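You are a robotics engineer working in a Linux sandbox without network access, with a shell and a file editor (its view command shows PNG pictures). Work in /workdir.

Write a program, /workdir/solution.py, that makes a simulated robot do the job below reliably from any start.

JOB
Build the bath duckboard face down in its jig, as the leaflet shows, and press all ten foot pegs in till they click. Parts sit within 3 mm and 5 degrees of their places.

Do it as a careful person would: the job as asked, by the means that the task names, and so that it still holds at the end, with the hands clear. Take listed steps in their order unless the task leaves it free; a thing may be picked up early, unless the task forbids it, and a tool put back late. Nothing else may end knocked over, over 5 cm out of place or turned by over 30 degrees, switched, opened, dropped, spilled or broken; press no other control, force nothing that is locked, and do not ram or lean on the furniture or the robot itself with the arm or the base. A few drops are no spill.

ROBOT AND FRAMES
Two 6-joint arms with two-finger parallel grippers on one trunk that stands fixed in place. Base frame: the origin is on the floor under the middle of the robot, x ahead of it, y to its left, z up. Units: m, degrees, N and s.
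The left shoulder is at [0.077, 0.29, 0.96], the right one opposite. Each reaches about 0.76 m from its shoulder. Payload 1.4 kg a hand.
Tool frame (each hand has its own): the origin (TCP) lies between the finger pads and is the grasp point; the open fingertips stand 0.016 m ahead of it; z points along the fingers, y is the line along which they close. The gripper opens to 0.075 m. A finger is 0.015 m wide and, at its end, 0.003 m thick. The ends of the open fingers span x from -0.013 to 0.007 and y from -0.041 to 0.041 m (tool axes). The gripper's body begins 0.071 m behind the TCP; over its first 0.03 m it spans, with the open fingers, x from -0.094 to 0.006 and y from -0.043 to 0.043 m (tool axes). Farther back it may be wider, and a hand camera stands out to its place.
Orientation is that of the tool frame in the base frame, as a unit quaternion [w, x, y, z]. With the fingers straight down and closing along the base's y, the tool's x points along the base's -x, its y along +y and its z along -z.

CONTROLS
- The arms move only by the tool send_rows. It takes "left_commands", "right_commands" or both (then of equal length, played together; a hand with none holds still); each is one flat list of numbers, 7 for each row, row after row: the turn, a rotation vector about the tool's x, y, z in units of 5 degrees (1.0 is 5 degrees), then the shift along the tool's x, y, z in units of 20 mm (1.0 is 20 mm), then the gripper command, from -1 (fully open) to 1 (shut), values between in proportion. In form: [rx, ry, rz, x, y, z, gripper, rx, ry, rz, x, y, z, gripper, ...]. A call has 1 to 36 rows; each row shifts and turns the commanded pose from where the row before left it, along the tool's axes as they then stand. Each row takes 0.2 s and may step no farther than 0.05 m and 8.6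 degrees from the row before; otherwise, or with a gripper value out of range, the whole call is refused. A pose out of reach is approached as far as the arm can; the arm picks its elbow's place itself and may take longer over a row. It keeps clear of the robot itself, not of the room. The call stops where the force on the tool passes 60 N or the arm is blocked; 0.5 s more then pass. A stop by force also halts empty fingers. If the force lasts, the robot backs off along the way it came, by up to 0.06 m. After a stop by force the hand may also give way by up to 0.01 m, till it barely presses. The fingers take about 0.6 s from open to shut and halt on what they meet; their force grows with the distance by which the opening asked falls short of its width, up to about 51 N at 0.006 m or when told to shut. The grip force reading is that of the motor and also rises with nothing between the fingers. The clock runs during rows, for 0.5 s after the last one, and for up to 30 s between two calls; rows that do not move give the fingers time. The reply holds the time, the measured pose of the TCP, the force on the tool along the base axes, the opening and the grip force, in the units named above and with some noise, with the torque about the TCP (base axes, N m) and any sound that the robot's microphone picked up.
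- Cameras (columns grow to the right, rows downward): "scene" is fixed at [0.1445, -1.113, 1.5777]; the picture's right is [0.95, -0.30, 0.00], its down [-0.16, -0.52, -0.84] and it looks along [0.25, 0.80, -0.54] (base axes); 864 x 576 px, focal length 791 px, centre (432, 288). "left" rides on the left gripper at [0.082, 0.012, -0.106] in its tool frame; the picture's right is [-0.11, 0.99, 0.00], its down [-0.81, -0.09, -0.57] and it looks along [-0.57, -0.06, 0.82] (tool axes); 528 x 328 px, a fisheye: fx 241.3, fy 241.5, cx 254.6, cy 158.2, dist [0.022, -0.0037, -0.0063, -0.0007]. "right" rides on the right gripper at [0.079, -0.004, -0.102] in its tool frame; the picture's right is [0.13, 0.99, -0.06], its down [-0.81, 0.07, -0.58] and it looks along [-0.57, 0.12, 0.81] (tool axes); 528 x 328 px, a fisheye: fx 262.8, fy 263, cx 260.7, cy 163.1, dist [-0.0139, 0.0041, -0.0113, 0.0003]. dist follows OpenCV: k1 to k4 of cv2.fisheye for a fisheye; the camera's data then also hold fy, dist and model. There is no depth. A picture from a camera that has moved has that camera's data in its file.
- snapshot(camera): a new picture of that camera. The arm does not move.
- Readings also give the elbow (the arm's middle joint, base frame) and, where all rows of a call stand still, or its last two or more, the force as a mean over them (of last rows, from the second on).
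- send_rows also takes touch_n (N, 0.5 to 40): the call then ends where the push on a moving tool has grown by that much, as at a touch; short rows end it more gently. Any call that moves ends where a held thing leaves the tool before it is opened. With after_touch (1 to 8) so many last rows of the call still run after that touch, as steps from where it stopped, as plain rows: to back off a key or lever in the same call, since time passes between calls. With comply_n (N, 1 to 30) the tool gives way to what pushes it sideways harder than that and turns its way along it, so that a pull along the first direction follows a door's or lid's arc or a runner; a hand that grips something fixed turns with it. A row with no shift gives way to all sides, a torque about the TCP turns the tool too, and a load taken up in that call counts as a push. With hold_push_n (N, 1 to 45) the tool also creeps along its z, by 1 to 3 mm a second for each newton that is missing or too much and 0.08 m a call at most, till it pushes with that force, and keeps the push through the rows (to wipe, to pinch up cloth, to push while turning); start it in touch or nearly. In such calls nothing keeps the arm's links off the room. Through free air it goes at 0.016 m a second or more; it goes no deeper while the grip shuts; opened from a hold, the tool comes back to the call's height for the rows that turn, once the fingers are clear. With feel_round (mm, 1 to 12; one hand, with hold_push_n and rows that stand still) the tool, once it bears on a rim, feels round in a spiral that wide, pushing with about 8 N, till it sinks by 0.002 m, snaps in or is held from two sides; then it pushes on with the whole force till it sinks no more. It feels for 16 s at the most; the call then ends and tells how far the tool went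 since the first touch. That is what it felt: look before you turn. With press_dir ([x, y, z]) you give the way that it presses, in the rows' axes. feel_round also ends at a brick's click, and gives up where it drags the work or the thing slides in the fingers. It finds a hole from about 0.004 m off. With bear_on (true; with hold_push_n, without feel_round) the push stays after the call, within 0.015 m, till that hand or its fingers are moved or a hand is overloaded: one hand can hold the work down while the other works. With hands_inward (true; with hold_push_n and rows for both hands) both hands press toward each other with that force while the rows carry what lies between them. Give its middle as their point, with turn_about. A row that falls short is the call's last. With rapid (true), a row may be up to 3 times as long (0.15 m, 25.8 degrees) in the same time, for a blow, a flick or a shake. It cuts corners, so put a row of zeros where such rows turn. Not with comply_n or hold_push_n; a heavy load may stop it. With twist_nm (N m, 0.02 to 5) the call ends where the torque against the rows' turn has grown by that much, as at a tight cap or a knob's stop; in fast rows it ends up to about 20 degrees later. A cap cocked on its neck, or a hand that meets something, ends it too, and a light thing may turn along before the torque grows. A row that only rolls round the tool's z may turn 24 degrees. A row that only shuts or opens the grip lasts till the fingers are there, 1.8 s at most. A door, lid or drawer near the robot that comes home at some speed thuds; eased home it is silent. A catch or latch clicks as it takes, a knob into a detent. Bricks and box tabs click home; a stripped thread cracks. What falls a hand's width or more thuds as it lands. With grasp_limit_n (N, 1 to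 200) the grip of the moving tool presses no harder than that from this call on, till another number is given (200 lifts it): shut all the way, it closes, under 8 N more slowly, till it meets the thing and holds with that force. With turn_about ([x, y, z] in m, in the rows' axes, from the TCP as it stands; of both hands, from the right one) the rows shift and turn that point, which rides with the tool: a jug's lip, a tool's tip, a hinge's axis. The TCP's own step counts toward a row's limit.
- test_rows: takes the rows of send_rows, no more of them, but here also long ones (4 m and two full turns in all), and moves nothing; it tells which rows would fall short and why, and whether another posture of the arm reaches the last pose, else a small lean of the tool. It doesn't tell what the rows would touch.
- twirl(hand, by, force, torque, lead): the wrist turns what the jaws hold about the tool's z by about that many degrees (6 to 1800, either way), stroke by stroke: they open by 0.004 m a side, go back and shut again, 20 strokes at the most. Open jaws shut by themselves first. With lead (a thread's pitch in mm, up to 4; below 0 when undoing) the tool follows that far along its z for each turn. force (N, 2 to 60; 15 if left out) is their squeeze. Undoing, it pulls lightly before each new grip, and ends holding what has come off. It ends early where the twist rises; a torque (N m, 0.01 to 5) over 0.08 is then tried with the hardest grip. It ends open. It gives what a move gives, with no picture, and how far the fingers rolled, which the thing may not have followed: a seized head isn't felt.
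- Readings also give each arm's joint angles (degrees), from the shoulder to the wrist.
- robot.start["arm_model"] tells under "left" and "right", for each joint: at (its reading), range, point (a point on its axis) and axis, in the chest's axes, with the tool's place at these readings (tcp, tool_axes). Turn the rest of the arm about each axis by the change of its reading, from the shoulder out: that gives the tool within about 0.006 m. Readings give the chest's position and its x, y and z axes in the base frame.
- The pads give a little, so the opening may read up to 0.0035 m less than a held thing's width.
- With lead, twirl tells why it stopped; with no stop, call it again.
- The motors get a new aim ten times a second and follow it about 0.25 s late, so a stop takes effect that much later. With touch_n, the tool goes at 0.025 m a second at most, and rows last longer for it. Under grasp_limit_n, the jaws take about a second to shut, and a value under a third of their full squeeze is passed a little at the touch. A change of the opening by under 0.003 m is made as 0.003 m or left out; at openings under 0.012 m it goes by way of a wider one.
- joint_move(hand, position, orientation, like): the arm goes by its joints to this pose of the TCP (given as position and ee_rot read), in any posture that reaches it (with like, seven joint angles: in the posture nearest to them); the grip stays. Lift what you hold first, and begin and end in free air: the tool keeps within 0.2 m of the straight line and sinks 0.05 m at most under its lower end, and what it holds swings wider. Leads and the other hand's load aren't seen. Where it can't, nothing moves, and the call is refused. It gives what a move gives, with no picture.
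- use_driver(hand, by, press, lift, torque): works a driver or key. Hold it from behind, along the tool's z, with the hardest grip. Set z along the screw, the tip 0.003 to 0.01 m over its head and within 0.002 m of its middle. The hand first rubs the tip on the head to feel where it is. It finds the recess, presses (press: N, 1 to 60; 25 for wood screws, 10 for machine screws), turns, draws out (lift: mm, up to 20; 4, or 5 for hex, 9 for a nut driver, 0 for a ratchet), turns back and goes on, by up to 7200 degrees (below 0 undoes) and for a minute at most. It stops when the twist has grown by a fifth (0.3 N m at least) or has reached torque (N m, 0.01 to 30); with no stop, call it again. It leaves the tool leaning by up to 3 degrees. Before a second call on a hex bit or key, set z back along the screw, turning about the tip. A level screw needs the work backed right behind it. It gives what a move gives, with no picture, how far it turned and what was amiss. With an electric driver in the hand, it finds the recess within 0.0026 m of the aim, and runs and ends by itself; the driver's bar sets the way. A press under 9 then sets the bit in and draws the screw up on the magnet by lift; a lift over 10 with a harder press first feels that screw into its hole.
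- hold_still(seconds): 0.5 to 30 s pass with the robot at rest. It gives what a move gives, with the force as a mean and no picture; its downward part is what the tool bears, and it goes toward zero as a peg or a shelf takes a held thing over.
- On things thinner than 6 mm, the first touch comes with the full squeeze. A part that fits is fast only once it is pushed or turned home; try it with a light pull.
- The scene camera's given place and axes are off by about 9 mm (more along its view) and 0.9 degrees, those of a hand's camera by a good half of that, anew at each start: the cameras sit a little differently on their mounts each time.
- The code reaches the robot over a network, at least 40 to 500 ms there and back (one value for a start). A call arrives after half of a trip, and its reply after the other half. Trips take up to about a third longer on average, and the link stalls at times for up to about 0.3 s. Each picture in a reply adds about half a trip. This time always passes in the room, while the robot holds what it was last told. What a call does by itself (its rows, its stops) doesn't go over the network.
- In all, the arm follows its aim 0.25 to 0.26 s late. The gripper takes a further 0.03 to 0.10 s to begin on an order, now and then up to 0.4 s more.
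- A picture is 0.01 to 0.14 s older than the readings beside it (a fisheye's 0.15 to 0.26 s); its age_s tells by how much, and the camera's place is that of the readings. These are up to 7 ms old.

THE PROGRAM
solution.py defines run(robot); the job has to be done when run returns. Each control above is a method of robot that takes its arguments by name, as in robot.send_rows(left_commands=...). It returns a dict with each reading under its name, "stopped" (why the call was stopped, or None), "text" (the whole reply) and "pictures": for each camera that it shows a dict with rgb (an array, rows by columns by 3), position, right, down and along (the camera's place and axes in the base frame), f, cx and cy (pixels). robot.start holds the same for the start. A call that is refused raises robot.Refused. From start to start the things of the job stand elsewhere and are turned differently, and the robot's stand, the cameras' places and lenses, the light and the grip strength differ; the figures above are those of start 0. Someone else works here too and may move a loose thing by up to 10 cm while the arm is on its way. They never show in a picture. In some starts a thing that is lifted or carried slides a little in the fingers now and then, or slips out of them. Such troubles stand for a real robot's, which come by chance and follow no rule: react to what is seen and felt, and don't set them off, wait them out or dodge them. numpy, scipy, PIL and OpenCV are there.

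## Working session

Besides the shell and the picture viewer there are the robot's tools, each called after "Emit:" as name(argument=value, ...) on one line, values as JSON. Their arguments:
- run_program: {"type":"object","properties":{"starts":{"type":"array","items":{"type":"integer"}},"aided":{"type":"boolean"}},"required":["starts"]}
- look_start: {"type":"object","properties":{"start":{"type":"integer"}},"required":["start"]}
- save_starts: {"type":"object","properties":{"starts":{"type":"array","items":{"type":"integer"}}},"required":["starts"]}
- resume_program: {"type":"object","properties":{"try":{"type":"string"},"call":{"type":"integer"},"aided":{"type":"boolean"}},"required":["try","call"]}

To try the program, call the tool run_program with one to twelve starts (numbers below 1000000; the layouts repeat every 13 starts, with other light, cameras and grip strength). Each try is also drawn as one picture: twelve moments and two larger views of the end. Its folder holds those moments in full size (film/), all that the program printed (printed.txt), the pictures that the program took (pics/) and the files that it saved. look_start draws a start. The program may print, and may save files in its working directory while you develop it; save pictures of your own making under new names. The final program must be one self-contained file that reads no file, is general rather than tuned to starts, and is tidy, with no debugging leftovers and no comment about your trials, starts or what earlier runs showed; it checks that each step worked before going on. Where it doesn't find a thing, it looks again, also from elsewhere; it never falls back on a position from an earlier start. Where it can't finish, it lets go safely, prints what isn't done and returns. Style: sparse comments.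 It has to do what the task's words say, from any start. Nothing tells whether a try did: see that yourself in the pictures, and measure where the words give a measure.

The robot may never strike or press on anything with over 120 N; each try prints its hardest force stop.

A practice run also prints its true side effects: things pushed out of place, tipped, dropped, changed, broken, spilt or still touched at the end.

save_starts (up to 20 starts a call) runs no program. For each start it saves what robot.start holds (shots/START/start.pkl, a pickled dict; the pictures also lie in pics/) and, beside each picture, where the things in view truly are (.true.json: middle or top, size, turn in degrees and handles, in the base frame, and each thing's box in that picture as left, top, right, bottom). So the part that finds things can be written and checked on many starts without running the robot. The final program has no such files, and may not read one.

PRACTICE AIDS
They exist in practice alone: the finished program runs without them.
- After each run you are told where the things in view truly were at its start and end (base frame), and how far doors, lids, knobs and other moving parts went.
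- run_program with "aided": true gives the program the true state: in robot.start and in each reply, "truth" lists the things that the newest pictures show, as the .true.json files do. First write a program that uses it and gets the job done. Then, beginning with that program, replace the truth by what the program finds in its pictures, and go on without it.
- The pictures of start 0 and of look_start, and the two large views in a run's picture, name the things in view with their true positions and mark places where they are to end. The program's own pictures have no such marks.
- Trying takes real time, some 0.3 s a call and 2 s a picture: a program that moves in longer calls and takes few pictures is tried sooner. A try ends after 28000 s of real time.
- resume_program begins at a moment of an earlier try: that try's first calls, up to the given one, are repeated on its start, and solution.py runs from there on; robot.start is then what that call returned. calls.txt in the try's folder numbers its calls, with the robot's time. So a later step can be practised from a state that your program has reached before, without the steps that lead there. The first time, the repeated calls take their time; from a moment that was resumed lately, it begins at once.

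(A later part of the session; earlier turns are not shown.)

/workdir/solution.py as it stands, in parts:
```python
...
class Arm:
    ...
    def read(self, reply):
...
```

Emit:
run_program(starts=[228,230,231,232,234,235,236,242])

```text
start 228: the program ran to its end; ended at 1447 s after 493 calls; force stops 0; side effects: none; picture: runs/069_start228/film.png
truly, at the start (base frame, m): duckboard jig middle [0.534, 0.099, 0.764], turned -95.0 degrees; cypress slat middle [0.525, 0.31, 0.755], turned 6.0 degrees; cypress slat middle [0.511, 0.364, 0.755], turned -178.0 degrees; cypress slat middle [0.519, 0.418, 0.755], turned -175.0 degrees; cypress slat middle [0.506, 0.483, 0.755], turned -3.0 degrees; cypress slat middle [0.424, 0.529, 0.755], turned -2.0 degrees; notched batten middle [0.286, -0.043, 0.749], turned -54.0 degrees; notched batten middle [0.535, -0.103, 0.757], turned 96.0 degrees; foot peg middle [0.414, -0.186, 0.767], turned -77.0 degrees; foot peg middle [0.438, -0.221, 0.768], turned -88.0 degrees; foot peg middle [0.44, -0.267, 0.768], turned 126.0 degrees; foot peg middle [0.481, -0.172, 0.768], turned 11.0 degrees; foot peg middle [0.483, -0.219, 0.768], turned 98.0 degrees; foot peg middle [0.485, -0.265, 0.768], turned -120.0 degrees; foot peg middle [0.64, -0.14, 0.757], turned 122.0 degrees; foot peg middle [0.608, -0.177, 0.757], turned 176.0 degrees
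truly, at the end (base frame, m): duckboard jig middle [0.532, 0.099, 0.764], turned -95.0 degrees; cypress slat middle [0.532, 0.099, 0.765], turned 85.0 degrees; cypress slat middle [0.573, 0.096, 0.765], turned -95.0 degrees; cypress slat middle [0.49, 0.103, 0.765], turned 85.0 degrees; cypress slat middle [0.448, 0.107, 0.765], turned -95.0 degrees; cypress slat middle [0.615, 0.092, 0.765], turned 85.0 degrees; notched batten middle [0.537, 0.164, 0.777], turned 85.0 degrees; notched batten middle [0.525, 0.035, 0.777], turned 85.0 degrees; foot peg middle [0.609, 0.028, 0.78], turned -62.0 degrees; foot peg middle [0.526, 0.035, 0.78], turned -64.0 degrees; foot peg middle [0.484, 0.039, 0.78], turned 165.0 degrees; foot peg middle [0.62, 0.156, 0.78], turned 44.0 degrees; foot peg middle [0.567, 0.032, 0.781], turned 122.0 degrees; foot peg middle [0.443, 0.042, 0.78], turned -81.0 degrees; foot peg middle [0.537, 0.164, 0.78], turned 170.0 degrees; foot peg middle [0.579, 0.16, 0.78], turned 174.0 degrees
The duckboard is built, and all ten pegs have clicked.

start 230: the program ran to its end; ended at 1558 s after 526 calls; force stops 0; side effects: none; picture: runs/069_start230/film.png
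truly, at the start (base frame, m): duckboard jig middle [0.559, 0.102, 0.754], turned -163.0 degrees; cypress slat middle [0.536, 0.286, 0.745], turned -173.0 degrees; cypress slat middle [0.538, 0.338, 0.745], turned -176.0 degrees; cypress slat middle [0.536, 0.396, 0.745], turned -177.0 degrees; cypress slat middle [0.531, 0.449, 0.745], turned -174.0 degrees; cypress slat middle [0.519, 0.502, 0.745], turned -172.0 degrees; notched batten middle [0.584, -0.081, 0.747], turned 104.0 degrees; notched batten middle [0.588, -0.145, 0.747], turned 100.0 degrees; foot peg middle [0.516, -0.199, 0.758], turned 69.0 degrees; foot peg middle [0.522, -0.245, 0.758], turned -104.0 degrees; foot peg middle [0.529, -0.291, 0.758], turned -81.0 degrees; foot peg middle [0.56, -0.193, 0.758], turned 80.0 degrees; foot peg middle [0.567, -0.238, 0.758], turned -58.0 degrees; foot peg middle [0.574, -0.284, 0.758], turned -96.0 degrees; foot peg middle [0.706, -0.238, 0.747], turned -31.0 degrees; foot peg middle [0.635, -0.302, 0.747], turned 169.0 degrees
truly, at the end (base frame, m): duckboard jig middle [0.558, 0.102, 0.754], turned -163.0 degrees; cypress slat middle [0.581, 0.023, 0.755], turned -163.0 degrees; cypress slat middle [0.557, 0.102, 0.755], turned -163.0 degrees; cypress slat middle [0.533, 0.182, 0.755], turned -163.0 degrees; cypress slat middle [0.569, 0.063, 0.755], turned -163.0 degrees; cypress slat middle [0.545, 0.142, 0.755], turned -163.0 degrees; notched batten middle [0.496, 0.084, 0.767], turned -163.0 degrees; notched batten middle [0.619, 0.121, 0.767], turned -163.0 degrees; foot peg middle [0.595, 0.2, 0.771], turned 111.0 degrees; foot peg middle [0.52, 0.005, 0.77], turned -90.0 degrees; foot peg middle [0.484, 0.124, 0.77], turned -42.0 degrees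; foot peg middle [0.472, 0.163, 0.771], turned 121.0 degrees; foot peg middle [0.496, 0.084, 0.772], turned -28.0 degrees; foot peg middle [0.508, 0.044, 0.77], turned -60.0 degrees; foot peg middle [0.607, 0.161, 0.77], turned -162.0 degrees; foot peg middle [0.631, 0.081, 0.77], turned 125.0 degrees
The duckboard is built, and all ten pegs have clicked.

start 231: the program ran to its end; ended at 1405 s after 509 calls; force stops 0; side effects: none; picture: runs/069_start231/film.png
truly, at the start (base frame, m): duckboard jig middle [0.533, 0.249, 0.759], turned -67.0 degrees; cypress slat middle [0.48, 0.435, 0.751], turned -173.0 degrees; cypress slat middle [0.427, 0.476, 0.751], turned -167.0 degrees; cypress slat middle [0.484, 0.553, 0.751], turned -174.0 degrees; cypress slat middle [0.468, 0.599, 0.751], turned -173.0 degrees; cypress slat middle [0.45, 0.657, 0.751], turned -175.0 degrees; notched batten middle [0.376, 0.177, 0.749], turned 4.0 degrees; notched batten middle [0.535, 0.029, 0.753], turned 96.0 degrees; foot peg middle [0.443, -0.036, 0.764], turned 64.0 degrees; foot peg middle [0.449, -0.081, 0.764], turned -83.0 degrees; foot peg middle [0.454, -0.127, 0.764], turned -8.0 degrees; foot peg middle [0.487, -0.031, 0.764], turned -81.0 degrees; foot peg middle [0.493, -0.076, 0.764], turned 70.0 degrees; foot peg middle [0.487, -0.143, 0.764], turned 41.0 degrees; foot peg middle [0.614, -0.055, 0.753], turned 148.0 degrees; foot peg middle [0.542, -0.142, 0.753], turned -95.0 degrees
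truly, at the end (base frame, m): duckboard jig middle [0.533, 0.249, 0.759], turned -67.0 degrees; cypress slat middle [0.532, 0.249, 0.761], turned 113.0 degrees; cypress slat middle [0.607, 0.281, 0.761], turned -67.0 degrees; cypress slat middle [0.495, 0.233, 0.761], turned 113.0 degrees; cypress slat middle [0.57, 0.265, 0.761], turned 113.0 degrees; cypress slat middle [0.457, 0.218, 0.761], turned 113.0 degrees; notched batten middle [0.556, 0.191, 0.772], turned 113.0 degrees; notched batten middle [0.508, 0.307, 0.772], turned 113.0 degrees; foot peg middle [0.47, 0.291, 0.775], turned 113.0 degrees; foot peg middle [0.433, 0.276, 0.775], turned -41.0 degrees; foot peg middle [0.508, 0.307, 0.775], turned 43.0 degrees; foot peg middle [0.557, 0.191, 0.775], turned -55.0 degrees; foot peg middle [0.545, 0.323, 0.776], turned 108.0 degrees; foot peg middle [0.583, 0.339, 0.775], turned 96.0 degrees; foot peg middle [0.631, 0.223, 0.775], turned -23.0 degrees; foot peg middle [0.519, 0.175, 0.776], turned -171.0 degrees
The duckboard is built, and all ten pegs have clicked.

start 232: the program ran to its end; ended at 1496 s after 486 calls; force stops 0; side effects: none; picture: runs/069_start232/film.png
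truly, at the start (base frame, m): duckboard jig middle [0.513, 0.11, 0.754], turned -90.0 degrees; cypress slat middle [0.521, 0.273, 0.746], turned 178.0 degrees; cypress slat middle [0.449, 0.328, 0.746], turned 3.0 degrees; cypress slat middle [0.503, 0.381, 0.746], turned -177.0 degrees; cypress slat middle [0.494, 0.437, 0.746], turned -174.0 degrees; cypress slat middle [0.498, 0.492, 0.746], turned -177.0 degrees; notched batten middle [0.469, -0.082, 0.748], turned -78.0 degrees; notched batten middle [0.34, 0.07, 0.74], turned 23.0 degrees; foot peg middle [0.437, -0.18, 0.758], turned -90.0 degrees; foot peg middle [0.439, -0.223, 0.758], turned -69.0 degrees; foot peg middle [0.441, -0.267, 0.758], turned 131.0 degrees; foot peg middle [0.48, -0.178, 0.758], turned -31.0 degrees; foot peg middle [0.482, -0.221, 0.758], turned -50.0 degrees; foot peg middle [0.484, -0.265, 0.758], turned 131.0 degrees; foot peg middle [0.632, -0.178, 0.747], turned -160.0 degrees; foot peg middle [0.654, -0.128, 0.747], turned 144.0 degrees
truly, at the end (base frame, m): duckboard jig middle [0.513, 0.11, 0.754], turned -90.0 degrees; cypress slat middle [0.512, 0.109, 0.755], turned 90.0 degrees; cypress slat middle [0.59, 0.11, 0.755], turned 90.0 degrees; cypress slat middle [0.551, 0.11, 0.755], turned -90.0 degrees; cypress slat middle [0.473, 0.109, 0.755], turned 91.0 degrees; cypress slat middle [0.434, 0.109, 0.755], turned 90.0 degrees; notched batten middle [0.511, 0.17, 0.766], turned -90.0 degrees; notched batten middle [0.512, 0.049, 0.766], turned 90.0 degrees; foot peg middle [0.59, 0.171, 0.769], turned -47.0 degrees; foot peg middle [0.552, 0.049, 0.769], turned -46.0 degrees; foot peg middle [0.434, 0.048, 0.769], turned 174.0 degrees; foot peg middle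 [0.433, 0.169, 0.769], turned 1.0 degrees; foot peg middle [0.513, 0.049, 0.77], turned -20.0 degrees; foot peg middle [0.474, 0.049, 0.769], turned 165.0 degrees; foot peg middle [0.473, 0.17, 0.769], turned 171.0 degrees; foot peg middle [0.551, 0.17, 0.769], turned 160.0 degrees
The duckboard is built, and all ten pegs have clicked.

start 234: the program ran to its end; ended at 1618 s after 524 calls; force stops 0; side effects: none; picture: runs/069_start234/film.png
truly, at the start (base frame, m): duckboard jig middle [0.567, 0.061, 0.767], turned -85.0 degrees; cypress slat middle [0.37, 0.131, 0.751], turned -92.0 degrees; cypress slat middle [0.555, 0.273, 0.759], turned 180.0 degrees; cypress slat middle [0.533, 0.326, 0.759], turned 177.0 degrees; cypress slat middle [0.528, 0.405, 0.759], turned -180.0 degrees; cypress slat middle [0.534, 0.454, 0.759], turned -178.0 degrees; notched batten middle [0.54, -0.126, 0.761], turned 86.0 degrees; notched batten middle [0.46, -0.178, 0.761], turned -88.0 degrees; foot peg middle [0.464, -0.247, 0.772], turned -90.0 degrees; foot peg middle [0.466, -0.292, 0.772], turned 45.0 degrees; foot peg middle [0.467, -0.338, 0.772], turned -88.0 degrees; foot peg middle [0.509, -0.245, 0.772], turned 10.0 degrees; foot peg middle [0.51, -0.291, 0.772], turned -132.0 degrees; foot peg middle [0.512, -0.336, 0.772], turned 178.0 degrees; foot peg middle [0.664, -0.231, 0.76], turned 142.0 degrees; foot peg middle [0.629, -0.313, 0.76], turned -123.0 degrees
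truly, at the end (base frame, m): duckboard jig middle [0.566, 0.061, 0.767], turned -85.0 degrees; cypress slat middle [0.647, 0.068, 0.769], turned -85.0 degrees; cypress slat middle [0.566, 0.06, 0.769], turned 95.0 degrees; cypress slat middle [0.607, 0.065, 0.769], turned 95.0 degrees; cypress slat middle [0.485, 0.053, 0.769], turned 95.0 degrees; cypress slat middle [0.525, 0.057, 0.769], turned 95.0 degrees; notched batten middle [0.56, 0.123, 0.78], turned 95.0 degrees; notched batten middle [0.571, -0.002, 0.78], turned -85.0 degrees; foot peg middle [0.531, -0.006, 0.784], turned -80.0 degrees; foot peg middle [0.572, -0.002, 0.784], turned 60.0 degrees; foot peg middle [0.519, 0.12, 0.784], turned -49.0 degrees; foot peg middle [0.612, 0.002, 0.784], turned 24.0 degrees; foot peg middle [0.479, 0.116, 0.784], turned -103.0 degrees; foot peg middle [0.49, -0.01, 0.784], turned -162.0 degrees; foot peg middle [0.601, 0.128, 0.784], turned 171.0 degrees; foot peg middle [0.56, 0.123, 0.784], turned -143.0 degrees
The duckboard is built, and all ten pegs have clicked.

start 235: the program ran to its end; ended at 1444 s after 501 calls; force stops 0; side effects: none; picture: runs/069_start235/film.png
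truly, at the start (base frame, m): duckboard jig middle [0.559, -0.022, 0.755], turned 5.0 degrees; cypress slat middle [0.572, 0.154, 0.747], turned 175.0 degrees; cypress slat middle [0.56, 0.217, 0.747], turned -178.0 degrees; cypress slat middle [0.57, 0.28, 0.747], turned 1.0 degrees; cypress slat middle [0.571, 0.349, 0.747], turned 177.0 degrees; cypress slat middle [0.574, 0.393, 0.747], turned 178.0 degrees; notched batten middle [0.549, -0.164, 0.749], turned 93.0 degrees; notched batten middle [0.556, -0.234, 0.749], turned 96.0 degrees; foot peg middle [0.458, -0.279, 0.76], turned 37.0 degrees; foot peg middle [0.457, -0.323, 0.76], turned -92.0 degrees; foot peg middle [0.455, -0.367, 0.76], turned -35.0 degrees; foot peg middle [0.502, -0.28, 0.76], turned 60.0 degrees; foot peg middle [0.5, -0.324, 0.76], turned -176.0 degrees; foot peg middle [0.499, -0.368, 0.76], turned 89.0 degrees; foot peg middle [0.628, -0.397, 0.749], turned -9.0 degrees; foot peg middle [0.613, -0.321, 0.749], turned -91.0 degrees
truly, at the end (base frame, m): duckboard jig middle [0.556, -0.021, 0.755], turned 6.0 degrees; cypress slat middle [0.547, 0.057, 0.757], turned -174.0 degrees; cypress slat middle [0.563, -0.1, 0.757], turned 6.0 degrees; cypress slat middle [0.559, -0.061, 0.757], turned 6.0 degrees; cypress slat middle [0.551, 0.017, 0.757], turned -174.0 degrees; cypress slat middle [0.555, -0.022, 0.757], turned -174.0 degrees; notched batten middle [0.616, -0.016, 0.768], turned -174.0 degrees; notched batten middle [0.495, -0.029, 0.768], turned -174.0 degrees; foot peg middle [0.49, 0.011, 0.771], turned 75.0 degrees; foot peg middle [0.624, -0.094, 0.771], turned -79.0 degrees; foot peg middle [0.494, -0.028, 0.771], turned 8.0 degrees; foot peg middle [0.62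, -0.055, 0.772], turned 77.0 degrees; foot peg middle [0.498, -0.067, 0.771], turned -144.0 degrees; foot peg middle [0.503, -0.107, 0.771], turned 113.0 degrees; foot peg middle [0.616, -0.015, 0.771], turned 96.0 degrees; foot peg middle [0.612, 0.024, 0.771], turned -137.0 degrees
The duckboard is built, and all ten pegs have clicked.

start 236: the program ran to its end; ended at 1809 s after 536 calls; force stops 0; side effects: none; picture: runs/069_start236/film.png
truly, at the start (base frame, m): duckboard jig middle [0.552, -0.106, 0.76], turned -98.0 degrees; cypress slat middle [0.556, 0.065, 0.752], turned 166.0 degrees; cypress slat middle [0.572, 0.126, 0.752], turned 164.0 degrees; cypress slat middle [0.6, 0.182, 0.752], turned -15.0 degrees; cypress slat middle [0.618, 0.235, 0.752], turned 167.0 degrees; cypress slat middle [0.623, 0.284, 0.752], turned 166.0 degrees; notched batten middle [0.409, -0.242, 0.754], turned -118.0 degrees; notched batten middle [0.464, -0.326, 0.754], turned 76.0 degrees; foot peg middle [0.362, -0.361, 0.764], turned 61.0 degrees; foot peg middle [0.351, -0.404, 0.764], turned -104.0 degrees; foot peg middle [0.32, -0.444, 0.764], turned 119.0 degrees; foot peg middle [0.405, -0.371, 0.764], turned 71.0 degrees; foot peg middle [0.394, -0.415, 0.764], turned -19.0 degrees; foot peg middle [0.383, -0.459, 0.764], turned 108.0 degrees; foot peg middle [0.435, -0.513, 0.753], turned -73.0 degrees; foot peg middle [0.41, -0.543, 0.746], turned -137.0 degrees
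truly, at the end (base frame, m): duckboard jig middle [0.549, -0.106, 0.76], turned -98.0 degrees; cypress slat middle [0.629, -0.118, 0.761], turned -98.0 degrees; cypress slat middle [0.589, -0.111, 0.761], turned 82.0 degrees; cypress slat middle [0.549, -0.106, 0.761], turned -98.0 degrees; cypress slat middle [0.469, -0.095, 0.761], turned 82.0 degrees; cypress slat middle [0.509, -0.1, 0.761], turned 82.0 degrees; notched batten middle [0.557, -0.044, 0.773], turned -98.0 degrees; notched batten middle [0.54, -0.168, 0.773], turned 82.0 degrees; foot peg middle [0.518, -0.039, 0.776], turned 89.0 degrees; foot peg middle [0.46, -0.157, 0.776], turned -78.0 degrees; foot peg middle [0.5, -0.162, 0.776], turned 159.0 degrees; foot peg middle [0.58, -0.173, 0.776], turned 87.0 degrees; foot peg middle [0.54, -0.167, 0.776], turned 9.0 degrees; foot peg middle [0.478, -0.033, 0.777], turned 160.0 degrees; foot peg middle [0.598, -0.05, 0.776], turned 116.0 degrees; foot peg middle [0.62, -0.179, 0.776], turned -177.0 degrees
The duckboard is built, and all ten pegs have clicked.

start 242: the program ran to its end; ended at 1466 s after 513 calls; force stops 0; side effects: none; picture: runs/069_start242/film.png
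truly, at the start (base frame, m): duckboard jig middle [0.5, 0.181, 0.753], turned -85.0 degrees; cypress slat middle [0.446, 0.358, 0.745], turned -165.0 degrees; cypress slat middle [0.437, 0.414, 0.745], turned 10.0 degrees; cypress slat middle [0.434, 0.461, 0.745], turned -169.0 degrees; cypress slat middle [0.418, 0.521, 0.745], turned -168.0 degrees; cypress slat middle [0.412, 0.584, 0.745], turned -172.0 degrees; notched batten middle [0.495, -0.006, 0.747], turned 100.0 degrees; notched batten middle [0.304, 0.027, 0.739], turned 175.0 degrees; foot peg middle [0.418, -0.108, 0.758], turned 4.0 degrees; foot peg middle [0.425, -0.152, 0.758], turned 70.0 degrees; foot peg middle [0.431, -0.196, 0.758], turned -159.0 degrees; foot peg middle [0.462, -0.101, 0.758], turned -141.0 degrees; foot peg middle [0.468, -0.146, 0.758], turned -130.0 degrees; foot peg middle [0.475, -0.19, 0.758], turned 155.0 degrees; foot peg middle [0.648, -0.087, 0.747], turned 69.0 degrees; foot peg middle [0.587, -0.05, 0.747], turned -45.0 degrees
truly, at the end (base frame, m): duckboard jig middle [0.499, 0.181, 0.753], turned -85.0 degrees; cypress slat middle [0.579, 0.188, 0.755], turned -85.0 degrees; cypress slat middle [0.539, 0.184, 0.755], turned -85.0 degrees; cypress slat middle [0.459, 0.178, 0.755], turned 95.0 degrees; cypress slat middle [0.499, 0.181, 0.755], turned 95.0 degrees; cypress slat middle [0.419, 0.174, 0.755], turned 95.0 degrees; notched batten middle [0.493, 0.243, 0.766], turned 95.0 degrees; notched batten middle [0.504, 0.119, 0.766], turned -85.0 degrees; foot peg middle [0.504, 0.119, 0.769], turned 34.0 degrees; foot peg middle [0.414, 0.236, 0.769], turned 108.0 degrees; foot peg middle [0.424, 0.112, 0.769], turned -119.0 degrees; foot peg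 middle [0.584, 0.126, 0.769], turned -113.0 degrees; foot peg middle [0.454, 0.239, 0.769], turned -90.0 degrees; foot peg middle [0.464, 0.116, 0.769], turned -170.0 degrees; foot peg middle [0.493, 0.243, 0.769], turned -179.0 degrees; foot peg middle [0.544, 0.122, 0.769], turned -174.0 degrees
The duckboard is built, and all ten pegs have clicked.
```

```bash
cd /workdir
for d in runs/068_* runs/069_*; do echo "$d: $(cat $d/printed.txt | tr '\n' ' ')"; awk 'NF>4' $d/calls.txt | head -5; done; ls runs/069_start228/film runs/069_start228/pics | head -30; ls runs/069_start228/pics | tail -5
cat > chk.py <<'E'
import numpy as np
D={226:((.503,.227,.757,-66),[(.466,.211,.759,114),(.574,.259,.759,114),(.43,.195,.759,-66),(.538,.242,.759,114),(.502,.226,.759,114)],[(.527,.17,.77,-66),(.477,.283,.77,114)]),
227:((.511,.113,.753,-84),[(.51,.113,.754,96),(.432,.104,.754,96),(.549,.117,.754,96),(.588,.122,.754,96),(.471,.109,.754,96)],[(.517,.053,.765,96),(.503,.173,.765,-84)]),
228:((.532,.099,.764,-95),[(.532,.099,.765,85),(.573,.096,.765,-95),(.49,.103,.765,85),(.448,.107,.765,-95),(.615,.092,.765,85)],[(.537,.164,.777,85),(.525,.035,.777,85)]),
230:((.558,.102,.754,-163),[(.581,.023,.755,-163),(.557,.102,.755,-163),(.533,.182,.755,-163),(.569,.063,.755,-163),(.545,.142,.755,-163)],[(.496,.084,.767,-163),(.619,.121,.767,-163)]),
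231:((.533,.249,.759,-67),[(.532,.249,.761,113),(.607,.281,.761,-67),(.495,.233,.761,113),(.57,.265,.761,113),(.457,.218,.761,113)],[(.556,.191,.772,113),(.508,.307,.772,113)]),
232:((.513,.11,.754,-90),[(.512,.109,.755,90),(.59,.11,.755,90),(.551,.11,.755,-90),(.473,.109,.755,91),(.434,.109,.755,90)],[(.511,.17,.766,-90),(.512,.049,.766,90)]),
234:((.566,.061,.767,-85),[(.647,.068,.769,-85),(.566,.06,.769,95),(.607,.065,.769,95),(.485,.053,.769,95),(.525,.057,.769,95)],[(.56,.123,.78,95),(.571,-.002,.78,-85)]),
235:((.556,-.021,.755,6),[(.547,.057,.757,-174),(.563,-.1,.757,6),(.559,-.061,.757,6),(.551,.017,.757,-174),(.555,-.022,.757,-174)],[(.616,-.016,.768,-174),(.495,-.029,.768,-174)]),
236:((.549,-.106,.76,-98),[(.629,-.118,.761,-98),(.589,-.111,.761,82),(.549,-.106,.761,-98),(.469,-.095,.761,82),(.509,-.1,.761,82)],[(.557,-.044,.773,-98),(.54,-.168,.773,82)]),
242:((.499,.181,.753,-85),[(.579,.188,.755,-85),(.539,.184,.755,-85),(.459,.178,.755,95),(.499,.181,.755,95),(.419,.174,.755,95)],[(.493,.243,.766,95),(.504,.119,.766,-85)])}
for s,(j,sl,ba) in D.items():
    a=np.radians(j[3]);R=np.array([[np.cos(a),-np.sin(a)],[np.sin(a),np.cos(a)]])
    P=np.array(sl+ba);L=(P[:,:2]-j[:2])@R
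    N=np.r_[np.c_[np.zeros(5),np.round(L[:5,1]/.04)*.042],np.c_[np.sign(L[5:,0])*.065,np.zeros(2)]]
    k=(L*N).sum()/(N*N).sum()
    print(s,'scale %.3f worst %.1f mm, %.0f deg'%(k,1000*np.linalg.norm(L-k*N,axis=1).max(),np.abs((P[:,3]-j[3]+45)%90-45).max()))
E
python chk.py
```

```text
runs/068_start226: The duckboard is built, and all ten pegs have clicked. 
runs/068_start227: The duckboard is built, and all ten pegs have clicked. 
runs/069_start228: The duckboard is built, and all ten pegs have clicked. 
runs/069_start230: The duckboard is built, and all ten pegs have clicked. 
runs/069_start231: The duckboard is built, and all ten pegs have clicked. 
runs/069_start232: The duckboard is built, and all ten pegs have clicked. 
runs/069_start234: The duckboard is built, and all ten pegs have clicked. 
runs/069_start235: The duckboard is built, and all ten pegs have clicked. 
runs/069_start236: The duckboard is built, and all ten pegs have clicked. 
runs/069_start242: The duckboard is built, and all ten pegs have clicked. 
runs/069_start228/film:
00_0s.png
01_33s.png
02_91s.png
03_155s.png
04_226s.png
05_323s.png
06_505s.png
07_708s.png
08_930s.png
09_1104s.png
10_1293s.png
11_1447s.png

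runs/069_start228/pics:
000_left.json
000_left.png
000_right.json
000_right.png
000_scene.json
000_scene.png
004_scene.json
004_scene.png
005_scene.json
005_scene.png
010_left.json
010_left.png
014_left.json
014_left.png
017_left.json
529_left.png
536_left.json
536_left.png
538_left.json
538_left.png
226 scale 0.941 worst 1.6 mm, 0 deg
227 scale 0.933 worst 1.7 mm, 0 deg
228 scale 0.997 worst 1.5 mm, 0 deg
230 scale 0.988 worst 1.3 mm, 0 deg
231 scale 0.968 worst 1.6 mm, 0 deg
232 scale 0.929 worst 2.0 mm, 1 deg
234 scale 0.969 worst 1.0 mm, 0 deg
235 scale 0.938 worst 1.7 mm, 0 deg
236 scale 0.962 worst 0.8 mm, 0 deg
242 scale 0.956 worst 0.6 mm, 0 deg
```

```bash
cd /workdir && cat > ends.py <<'E'
import glob,cv2,numpy as np
tiles=[]
for d in sorted(glob.glob('runs/06[89]_start*')):
    im=cv2.imread(sorted(glob.glob(d+'/film/*.png'))[-1]); h,w=im.shape[:2]
    t=cv2.resize(im[int(.2*h):int(.78*h),int(.3*w):int(.76*w)],(480,400),interpolation=cv2.INTER_CUBIC)
    cv2.putText(t,d[-3:],(6,24),0,.8,(255,255,255),2); tiles.append(t)
print(h,w)
tiles+=[0*tiles[0]]*2
cv2.imwrite('v/ends.png',np.vstack([np.hstack(tiles[k:k+4]) for k in (0,4,8)]))
E
python ends.py
```

```text
400 640
```

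View /workdir/v/ends.png

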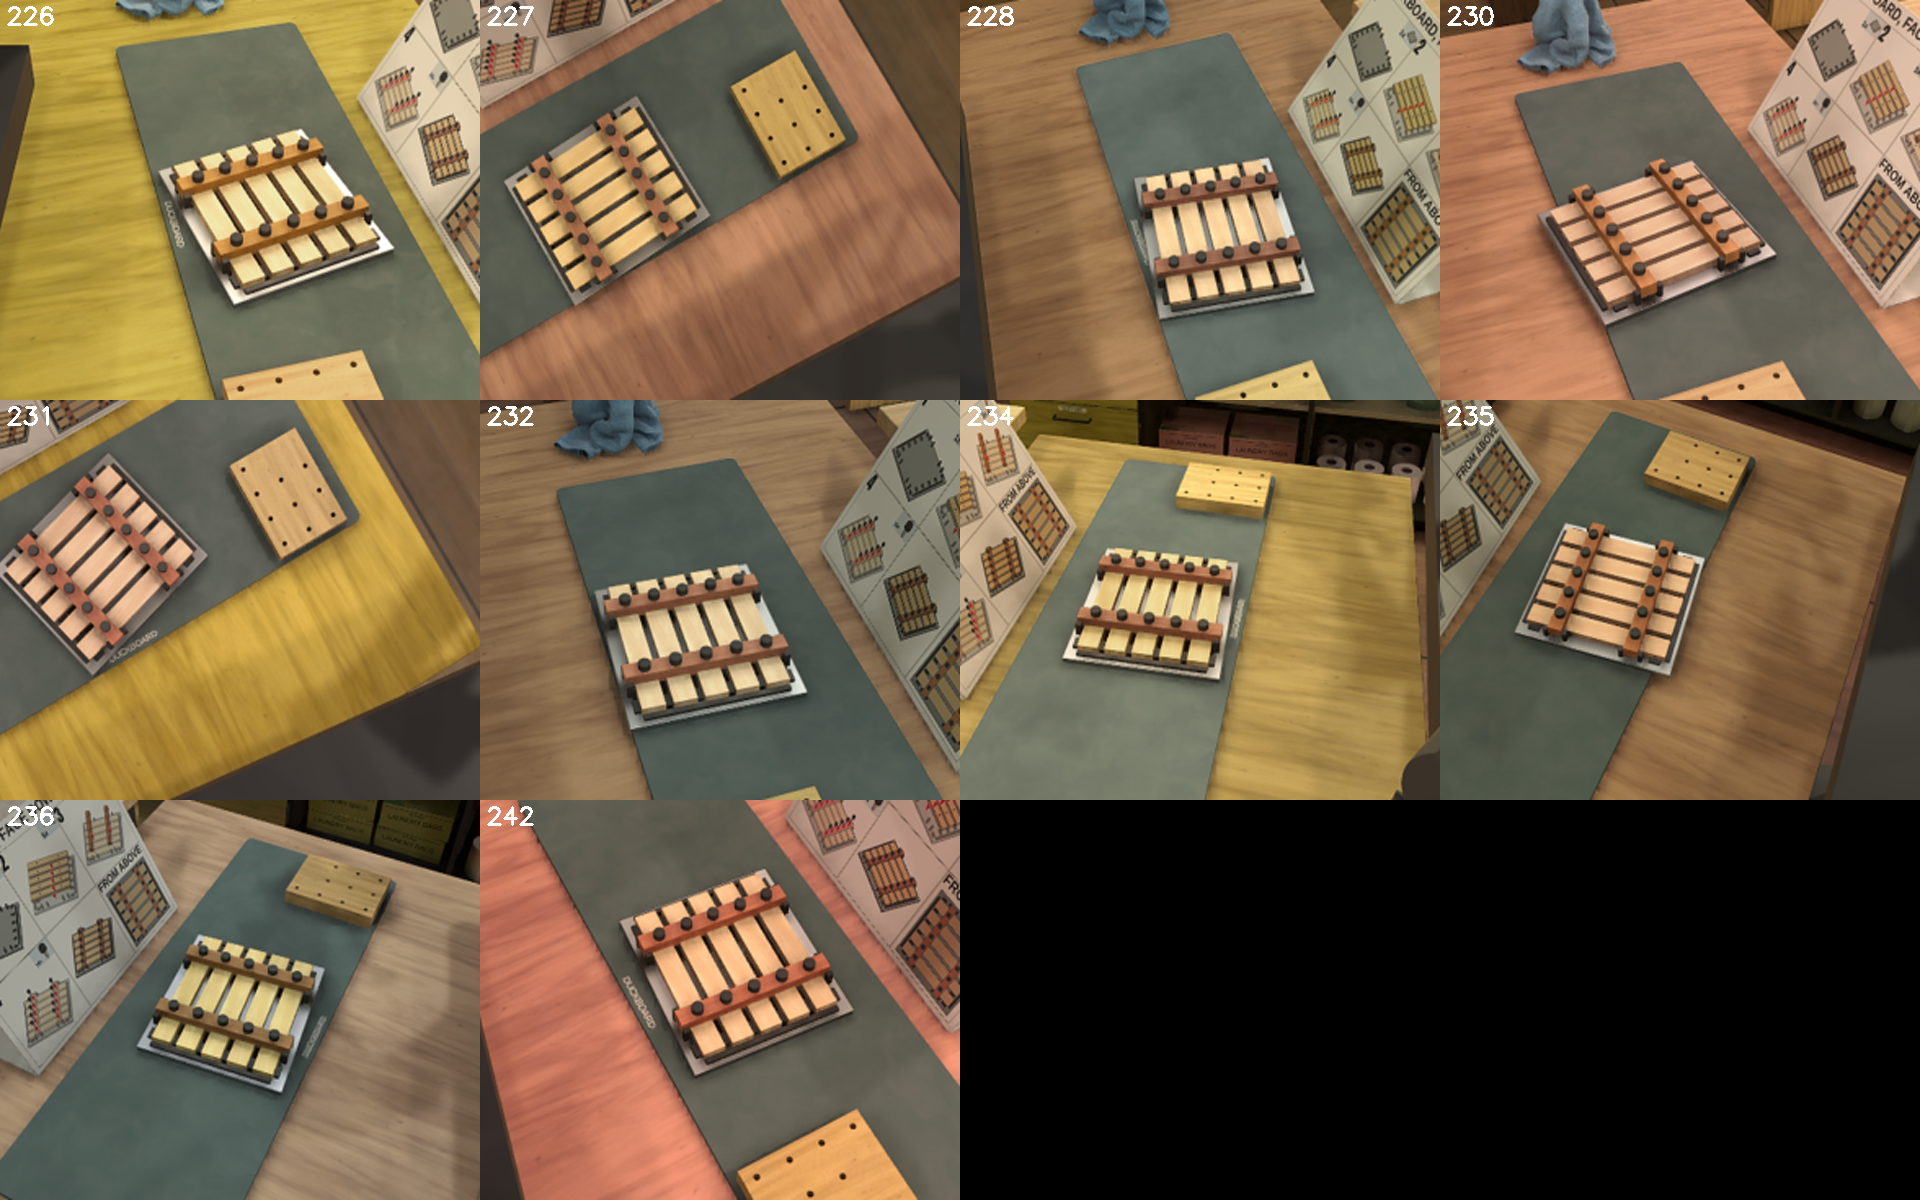

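Emit:
run_program(starts=[237,238,246])

```text
start 237: the program ran to its end; ended at 1462 s after 489 calls; force stops 0; side effects: none; picture: runs/070_start237/film.png
truly, at the start (base frame, m): duckboard jig middle [0.531, 0.046, 0.76], turned -89.0 degrees; cypress slat middle [0.541, 0.241, 0.752], turned 178.0 degrees; cypress slat middle [0.541, 0.295, 0.752], turned 175.0 degrees; cypress slat middle [0.554, 0.354, 0.752], turned 175.0 degrees; cypress slat middle [0.543, 0.417, 0.752], turned -7.0 degrees; cypress slat middle [0.551, 0.47, 0.752], turned 172.0 degrees; notched batten middle [0.514, -0.129, 0.754], turned 93.0 degrees; notched batten middle [0.483, -0.18, 0.754], turned -89.0 degrees; foot peg middle [0.398, -0.23, 0.764], turned 77.0 degrees; foot peg middle [0.394, -0.277, 0.764], turned -137.0 degrees; foot peg middle [0.391, -0.323, 0.764], turned -61.0 degrees; foot peg middle [0.444, -0.234, 0.764], turned -13.0 degrees; foot peg middle [0.44, -0.28, 0.764], turned -65.0 degrees; foot peg middle [0.436, -0.327, 0.764], turned -20.0 degrees; foot peg middle [0.585, -0.232, 0.753], turned 87.0 degrees; foot peg middle [0.505, -0.367, 0.753], turned -154.0 degrees
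truly, at the end (base frame, m): duckboard jig middle [0.531, 0.045, 0.76], turned -89.0 degrees; cypress slat middle [0.489, 0.045, 0.761], turned 91.0 degrees; cypress slat middle [0.573, 0.046, 0.761], turned 91.0 degrees; cypress slat middle [0.447, 0.044, 0.761], turned 91.0 degrees; cypress slat middle [0.531, 0.046, 0.761], turned -89.0 degrees; cypress slat middle [0.614, 0.047, 0.761], turned 91.0 degrees; notched batten middle [0.53, 0.11, 0.773], turned 91.0 degrees; notched batten middle [0.532, -0.019, 0.773], turned -89.0 degrees; foot peg middle [0.488, 0.109, 0.777], turned 111.0 degrees; foot peg middle [0.448, -0.02, 0.776], turned -107.0 degrees; foot peg middle [0.532, -0.019, 0.777], turned -26.0 degrees; foot peg middle [0.615, -0.018, 0.776], turned -5.0 degrees; foot peg middle [0.49, -0.02, 0.776], turned -42.0 degrees; foot peg middle [0.446, 0.109, 0.777], turned 30.0 degrees; foot peg middle [0.613, 0.112, 0.778], turned 170.0 degrees; foot peg middle [0.572, 0.11, 0.776], turned 128.0 degrees
The duckboard is built, and all ten pegs have clicked.

start 238: the program ran to its end; ended at 1736 s after 528 calls; force stops 0; side effects: none; picture: runs/070_start238/film.png
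truly, at the start (base frame, m): duckboard jig middle [0.484, 0.166, 0.763], turned -84.0 degrees; cypress slat middle [0.459, 0.333, 0.755], turned 179.0 degrees; cypress slat middle [0.472, 0.397, 0.755], turned 10.0 degrees; cypress slat middle [0.45, 0.446, 0.755], turned -172.0 degrees; cypress slat middle [0.441, 0.502, 0.755], turned -178.0 degrees; cypress slat middle [0.404, 0.556, 0.755], turned 3.0 degrees; notched batten middle [0.498, 0.001, 0.757], turned 96.0 degrees; notched batten middle [0.516, -0.045, 0.757], turned 97.0 degrees; foot peg middle [0.44, -0.121, 0.767], turned 165.0 degrees; foot peg middle [0.446, -0.164, 0.767], turned -111.0 degrees; foot peg middle [0.459, -0.227, 0.767], turned 173.0 degrees; foot peg middle [0.469, -0.085, 0.756], turned 57.0 degrees; foot peg middle [0.489, -0.158, 0.767], turned 158.0 degrees; foot peg middle [0.495, -0.202, 0.767], turned 79.0 degrees; foot peg middle [0.652, -0.082, 0.756], turned 177.0 degrees; foot peg middle [0.652, -0.132, 0.756], turned 107.0 degrees
truly, at the end (base frame, m): duckboard jig middle [0.483, 0.166, 0.763], turned -84.0 degrees; cypress slat middle [0.482, 0.166, 0.764], turned 96.0 degrees; cypress slat middle [0.56, 0.175, 0.764], turned -84.0 degrees; cypress slat middle [0.521, 0.17, 0.764], turned 96.0 degrees; cypress slat middle [0.404, 0.157, 0.764], turned 96.0 degrees; cypress slat middle [0.443, 0.162, 0.764], turned -84.0 degrees; notched batten middle [0.489, 0.106, 0.775], turned 96.0 degrees; notched batten middle [0.475, 0.227, 0.775], turned 97.0 degrees; foot peg middle [0.398, 0.218, 0.778], turned -141.0 degrees; foot peg middle [0.437, 0.222, 0.779], turned -70.0 degrees; foot peg middle [0.411, 0.097, 0.778], turned 145.0 degrees; foot peg middle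 [0.476, 0.227, 0.778], turned -136.0 degrees; foot peg middle [0.45, 0.102, 0.779], turned 175.0 degrees; foot peg middle [0.489, 0.106, 0.778], turned 117.0 degrees; foot peg middle [0.528, 0.11, 0.778], turned -127.0 degrees; foot peg middle [0.515, 0.231, 0.779], turned 179.0 degrees
The duckboard is built, and all ten pegs have clicked.

start 246: the program ran to its end; ended at 1471 s after 486 calls; force stops 0; side effects: none; picture: runs/070_start246/film.png
truly, at the start (base frame, m): duckboard jig middle [0.528, 0.011, 0.754], turned -102.0 degrees; cypress slat middle [0.567, 0.183, 0.746], turned 168.0 degrees; cypress slat middle [0.587, 0.256, 0.746], turned 167.0 degrees; cypress slat middle [0.59, 0.306, 0.746], turned 166.0 degrees; cypress slat middle [0.604, 0.361, 0.746], turned -9.0 degrees; cypress slat middle [0.618, 0.417, 0.746], turned 166.0 degrees; notched batten middle [0.472, -0.152, 0.748], turned 78.0 degrees; notched batten middle [0.459, -0.191, 0.748], turned 75.0 degrees; foot peg middle [0.363, -0.228, 0.758], turned 57.0 degrees; foot peg middle [0.353, -0.271, 0.758], turned 22.0 degrees; foot peg middle [0.342, -0.315, 0.758], turned -66.0 degrees; foot peg middle [0.406, -0.238, 0.758], turned 146.0 degrees; foot peg middle [0.395, -0.282, 0.758], turned -34.0 degrees; foot peg middle [0.385, -0.325, 0.758], turned -14.0 degrees; foot peg middle [0.411, -0.394, 0.74], turned -29.0 degrees; foot peg middle [0.452, -0.402, 0.74], turned -154.0 degrees
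truly, at the end (base frame, m): duckboard jig middle [0.527, 0.011, 0.754], turned -102.0 degrees; cypress slat middle [0.605, -0.006, 0.755], turned 78.0 degrees; cypress slat middle [0.566, 0.002, 0.755], turned 78.0 degrees; cypress slat middle [0.527, 0.011, 0.755], turned 78.0 degrees; cypress slat middle [0.487, 0.019, 0.755], turned -102.0 degrees; cypress slat middle [0.448, 0.027, 0.755], turned 78.0 degrees; notched batten middle [0.539, 0.072, 0.767], turned 78.0 degrees; notched batten middle [0.514, -0.05, 0.767], turned 78.0 degrees; foot peg middle [0.46, 0.088, 0.77], turned 87.0 degrees; foot peg middle [0.514, -0.05, 0.771], turned 56.0 degrees; foot peg middle [0.435, -0.034, 0.77], turned -32.0 degrees; foot peg middle [0.593, -0.067, 0.77], turned 161.0 degrees; foot peg middle [0.553, -0.058, 0.77], turned -9.0 degrees; foot peg middle [0.475, -0.042, 0.77], turned 21.0 degrees; foot peg middle [0.5, 0.08, 0.771], turned 144.0 degrees; foot peg middle [0.618, 0.055, 0.771], turned -147.0 degrees
The duckboard is built, and all ten pegs have clicked.
```

```bash
cd /workdir && md5sum solution.py runs/070_start246/solution.py runs/068_start226/solution.py && cat > ends2.py <<'E'
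import glob,cv2,numpy as np
tiles=[]
for d in sorted(glob.glob('runs/070_start*')):
    im=cv2.imread(sorted(glob.glob(d+'/film/*.png'))[-1]); h,w=im.shape[:2]
    t=cv2.resize(im[int(.2*h):int(.78*h),int(.28*w):int(.74*w)],(540,440),interpolation=cv2.INTER_CUBIC)
    cv2.putText(t,d[-3:],(6,24),0,.8,(255,255,255),2); tiles.append(t)
cv2.imwrite('v/ends2.png',np.hstack(tiles))
s=open('chk.py').read()
D={237:((.531,.045,.76,-89),[(.489,.045,.761,91),(.573,.046,.761,91),(.447,.044,.761,91),(.531,.046,.761,-89),(.614,.047,.761,91)],[(.53,.11,.773,91),(.532,-.019,.773,-89)]),
238:((.483,.166,.763,-84),[(.482,.166,.764,96),(.56,.175,.764,-84),(.521,.17,.764,96),(.404,.157,.764,96),(.443,.162,.764,-84)],[(.489,.106,.775,96),(.475,.227,.775,97)]),
246:((.527,.011,.754,-102),[(.605,-.006,.755,78),(.566,.002,.755,78),(.527,.011,.755,78),(.487,.019,.755,-102),(.448,.027,.755,78)],[(.539,.072,.767,78),(.514,-.05,.767,78)])}
exec(s[s.index('for s,'):])
E
python ends2.py
```

```text
570b9cf32d29c4726554500686954198  solution.py
570b9cf32d29c4726554500686954198  runs/070_start246/solution.py
570b9cf32d29c4726554500686954198  runs/068_start226/solution.py
237 scale 0.994 worst 1.0 mm, 0 deg
238 scale 0.935 worst 1.7 mm, 1 deg
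246 scale 0.957 worst 0.9 mm, 0 deg
```

View /workdir/v/ends2.png

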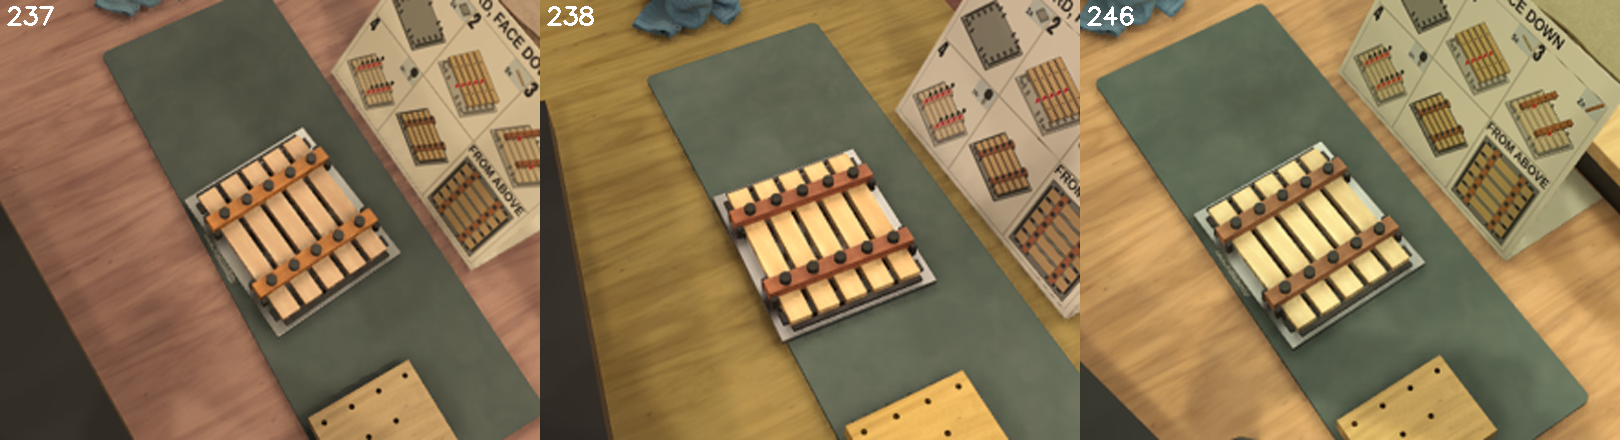

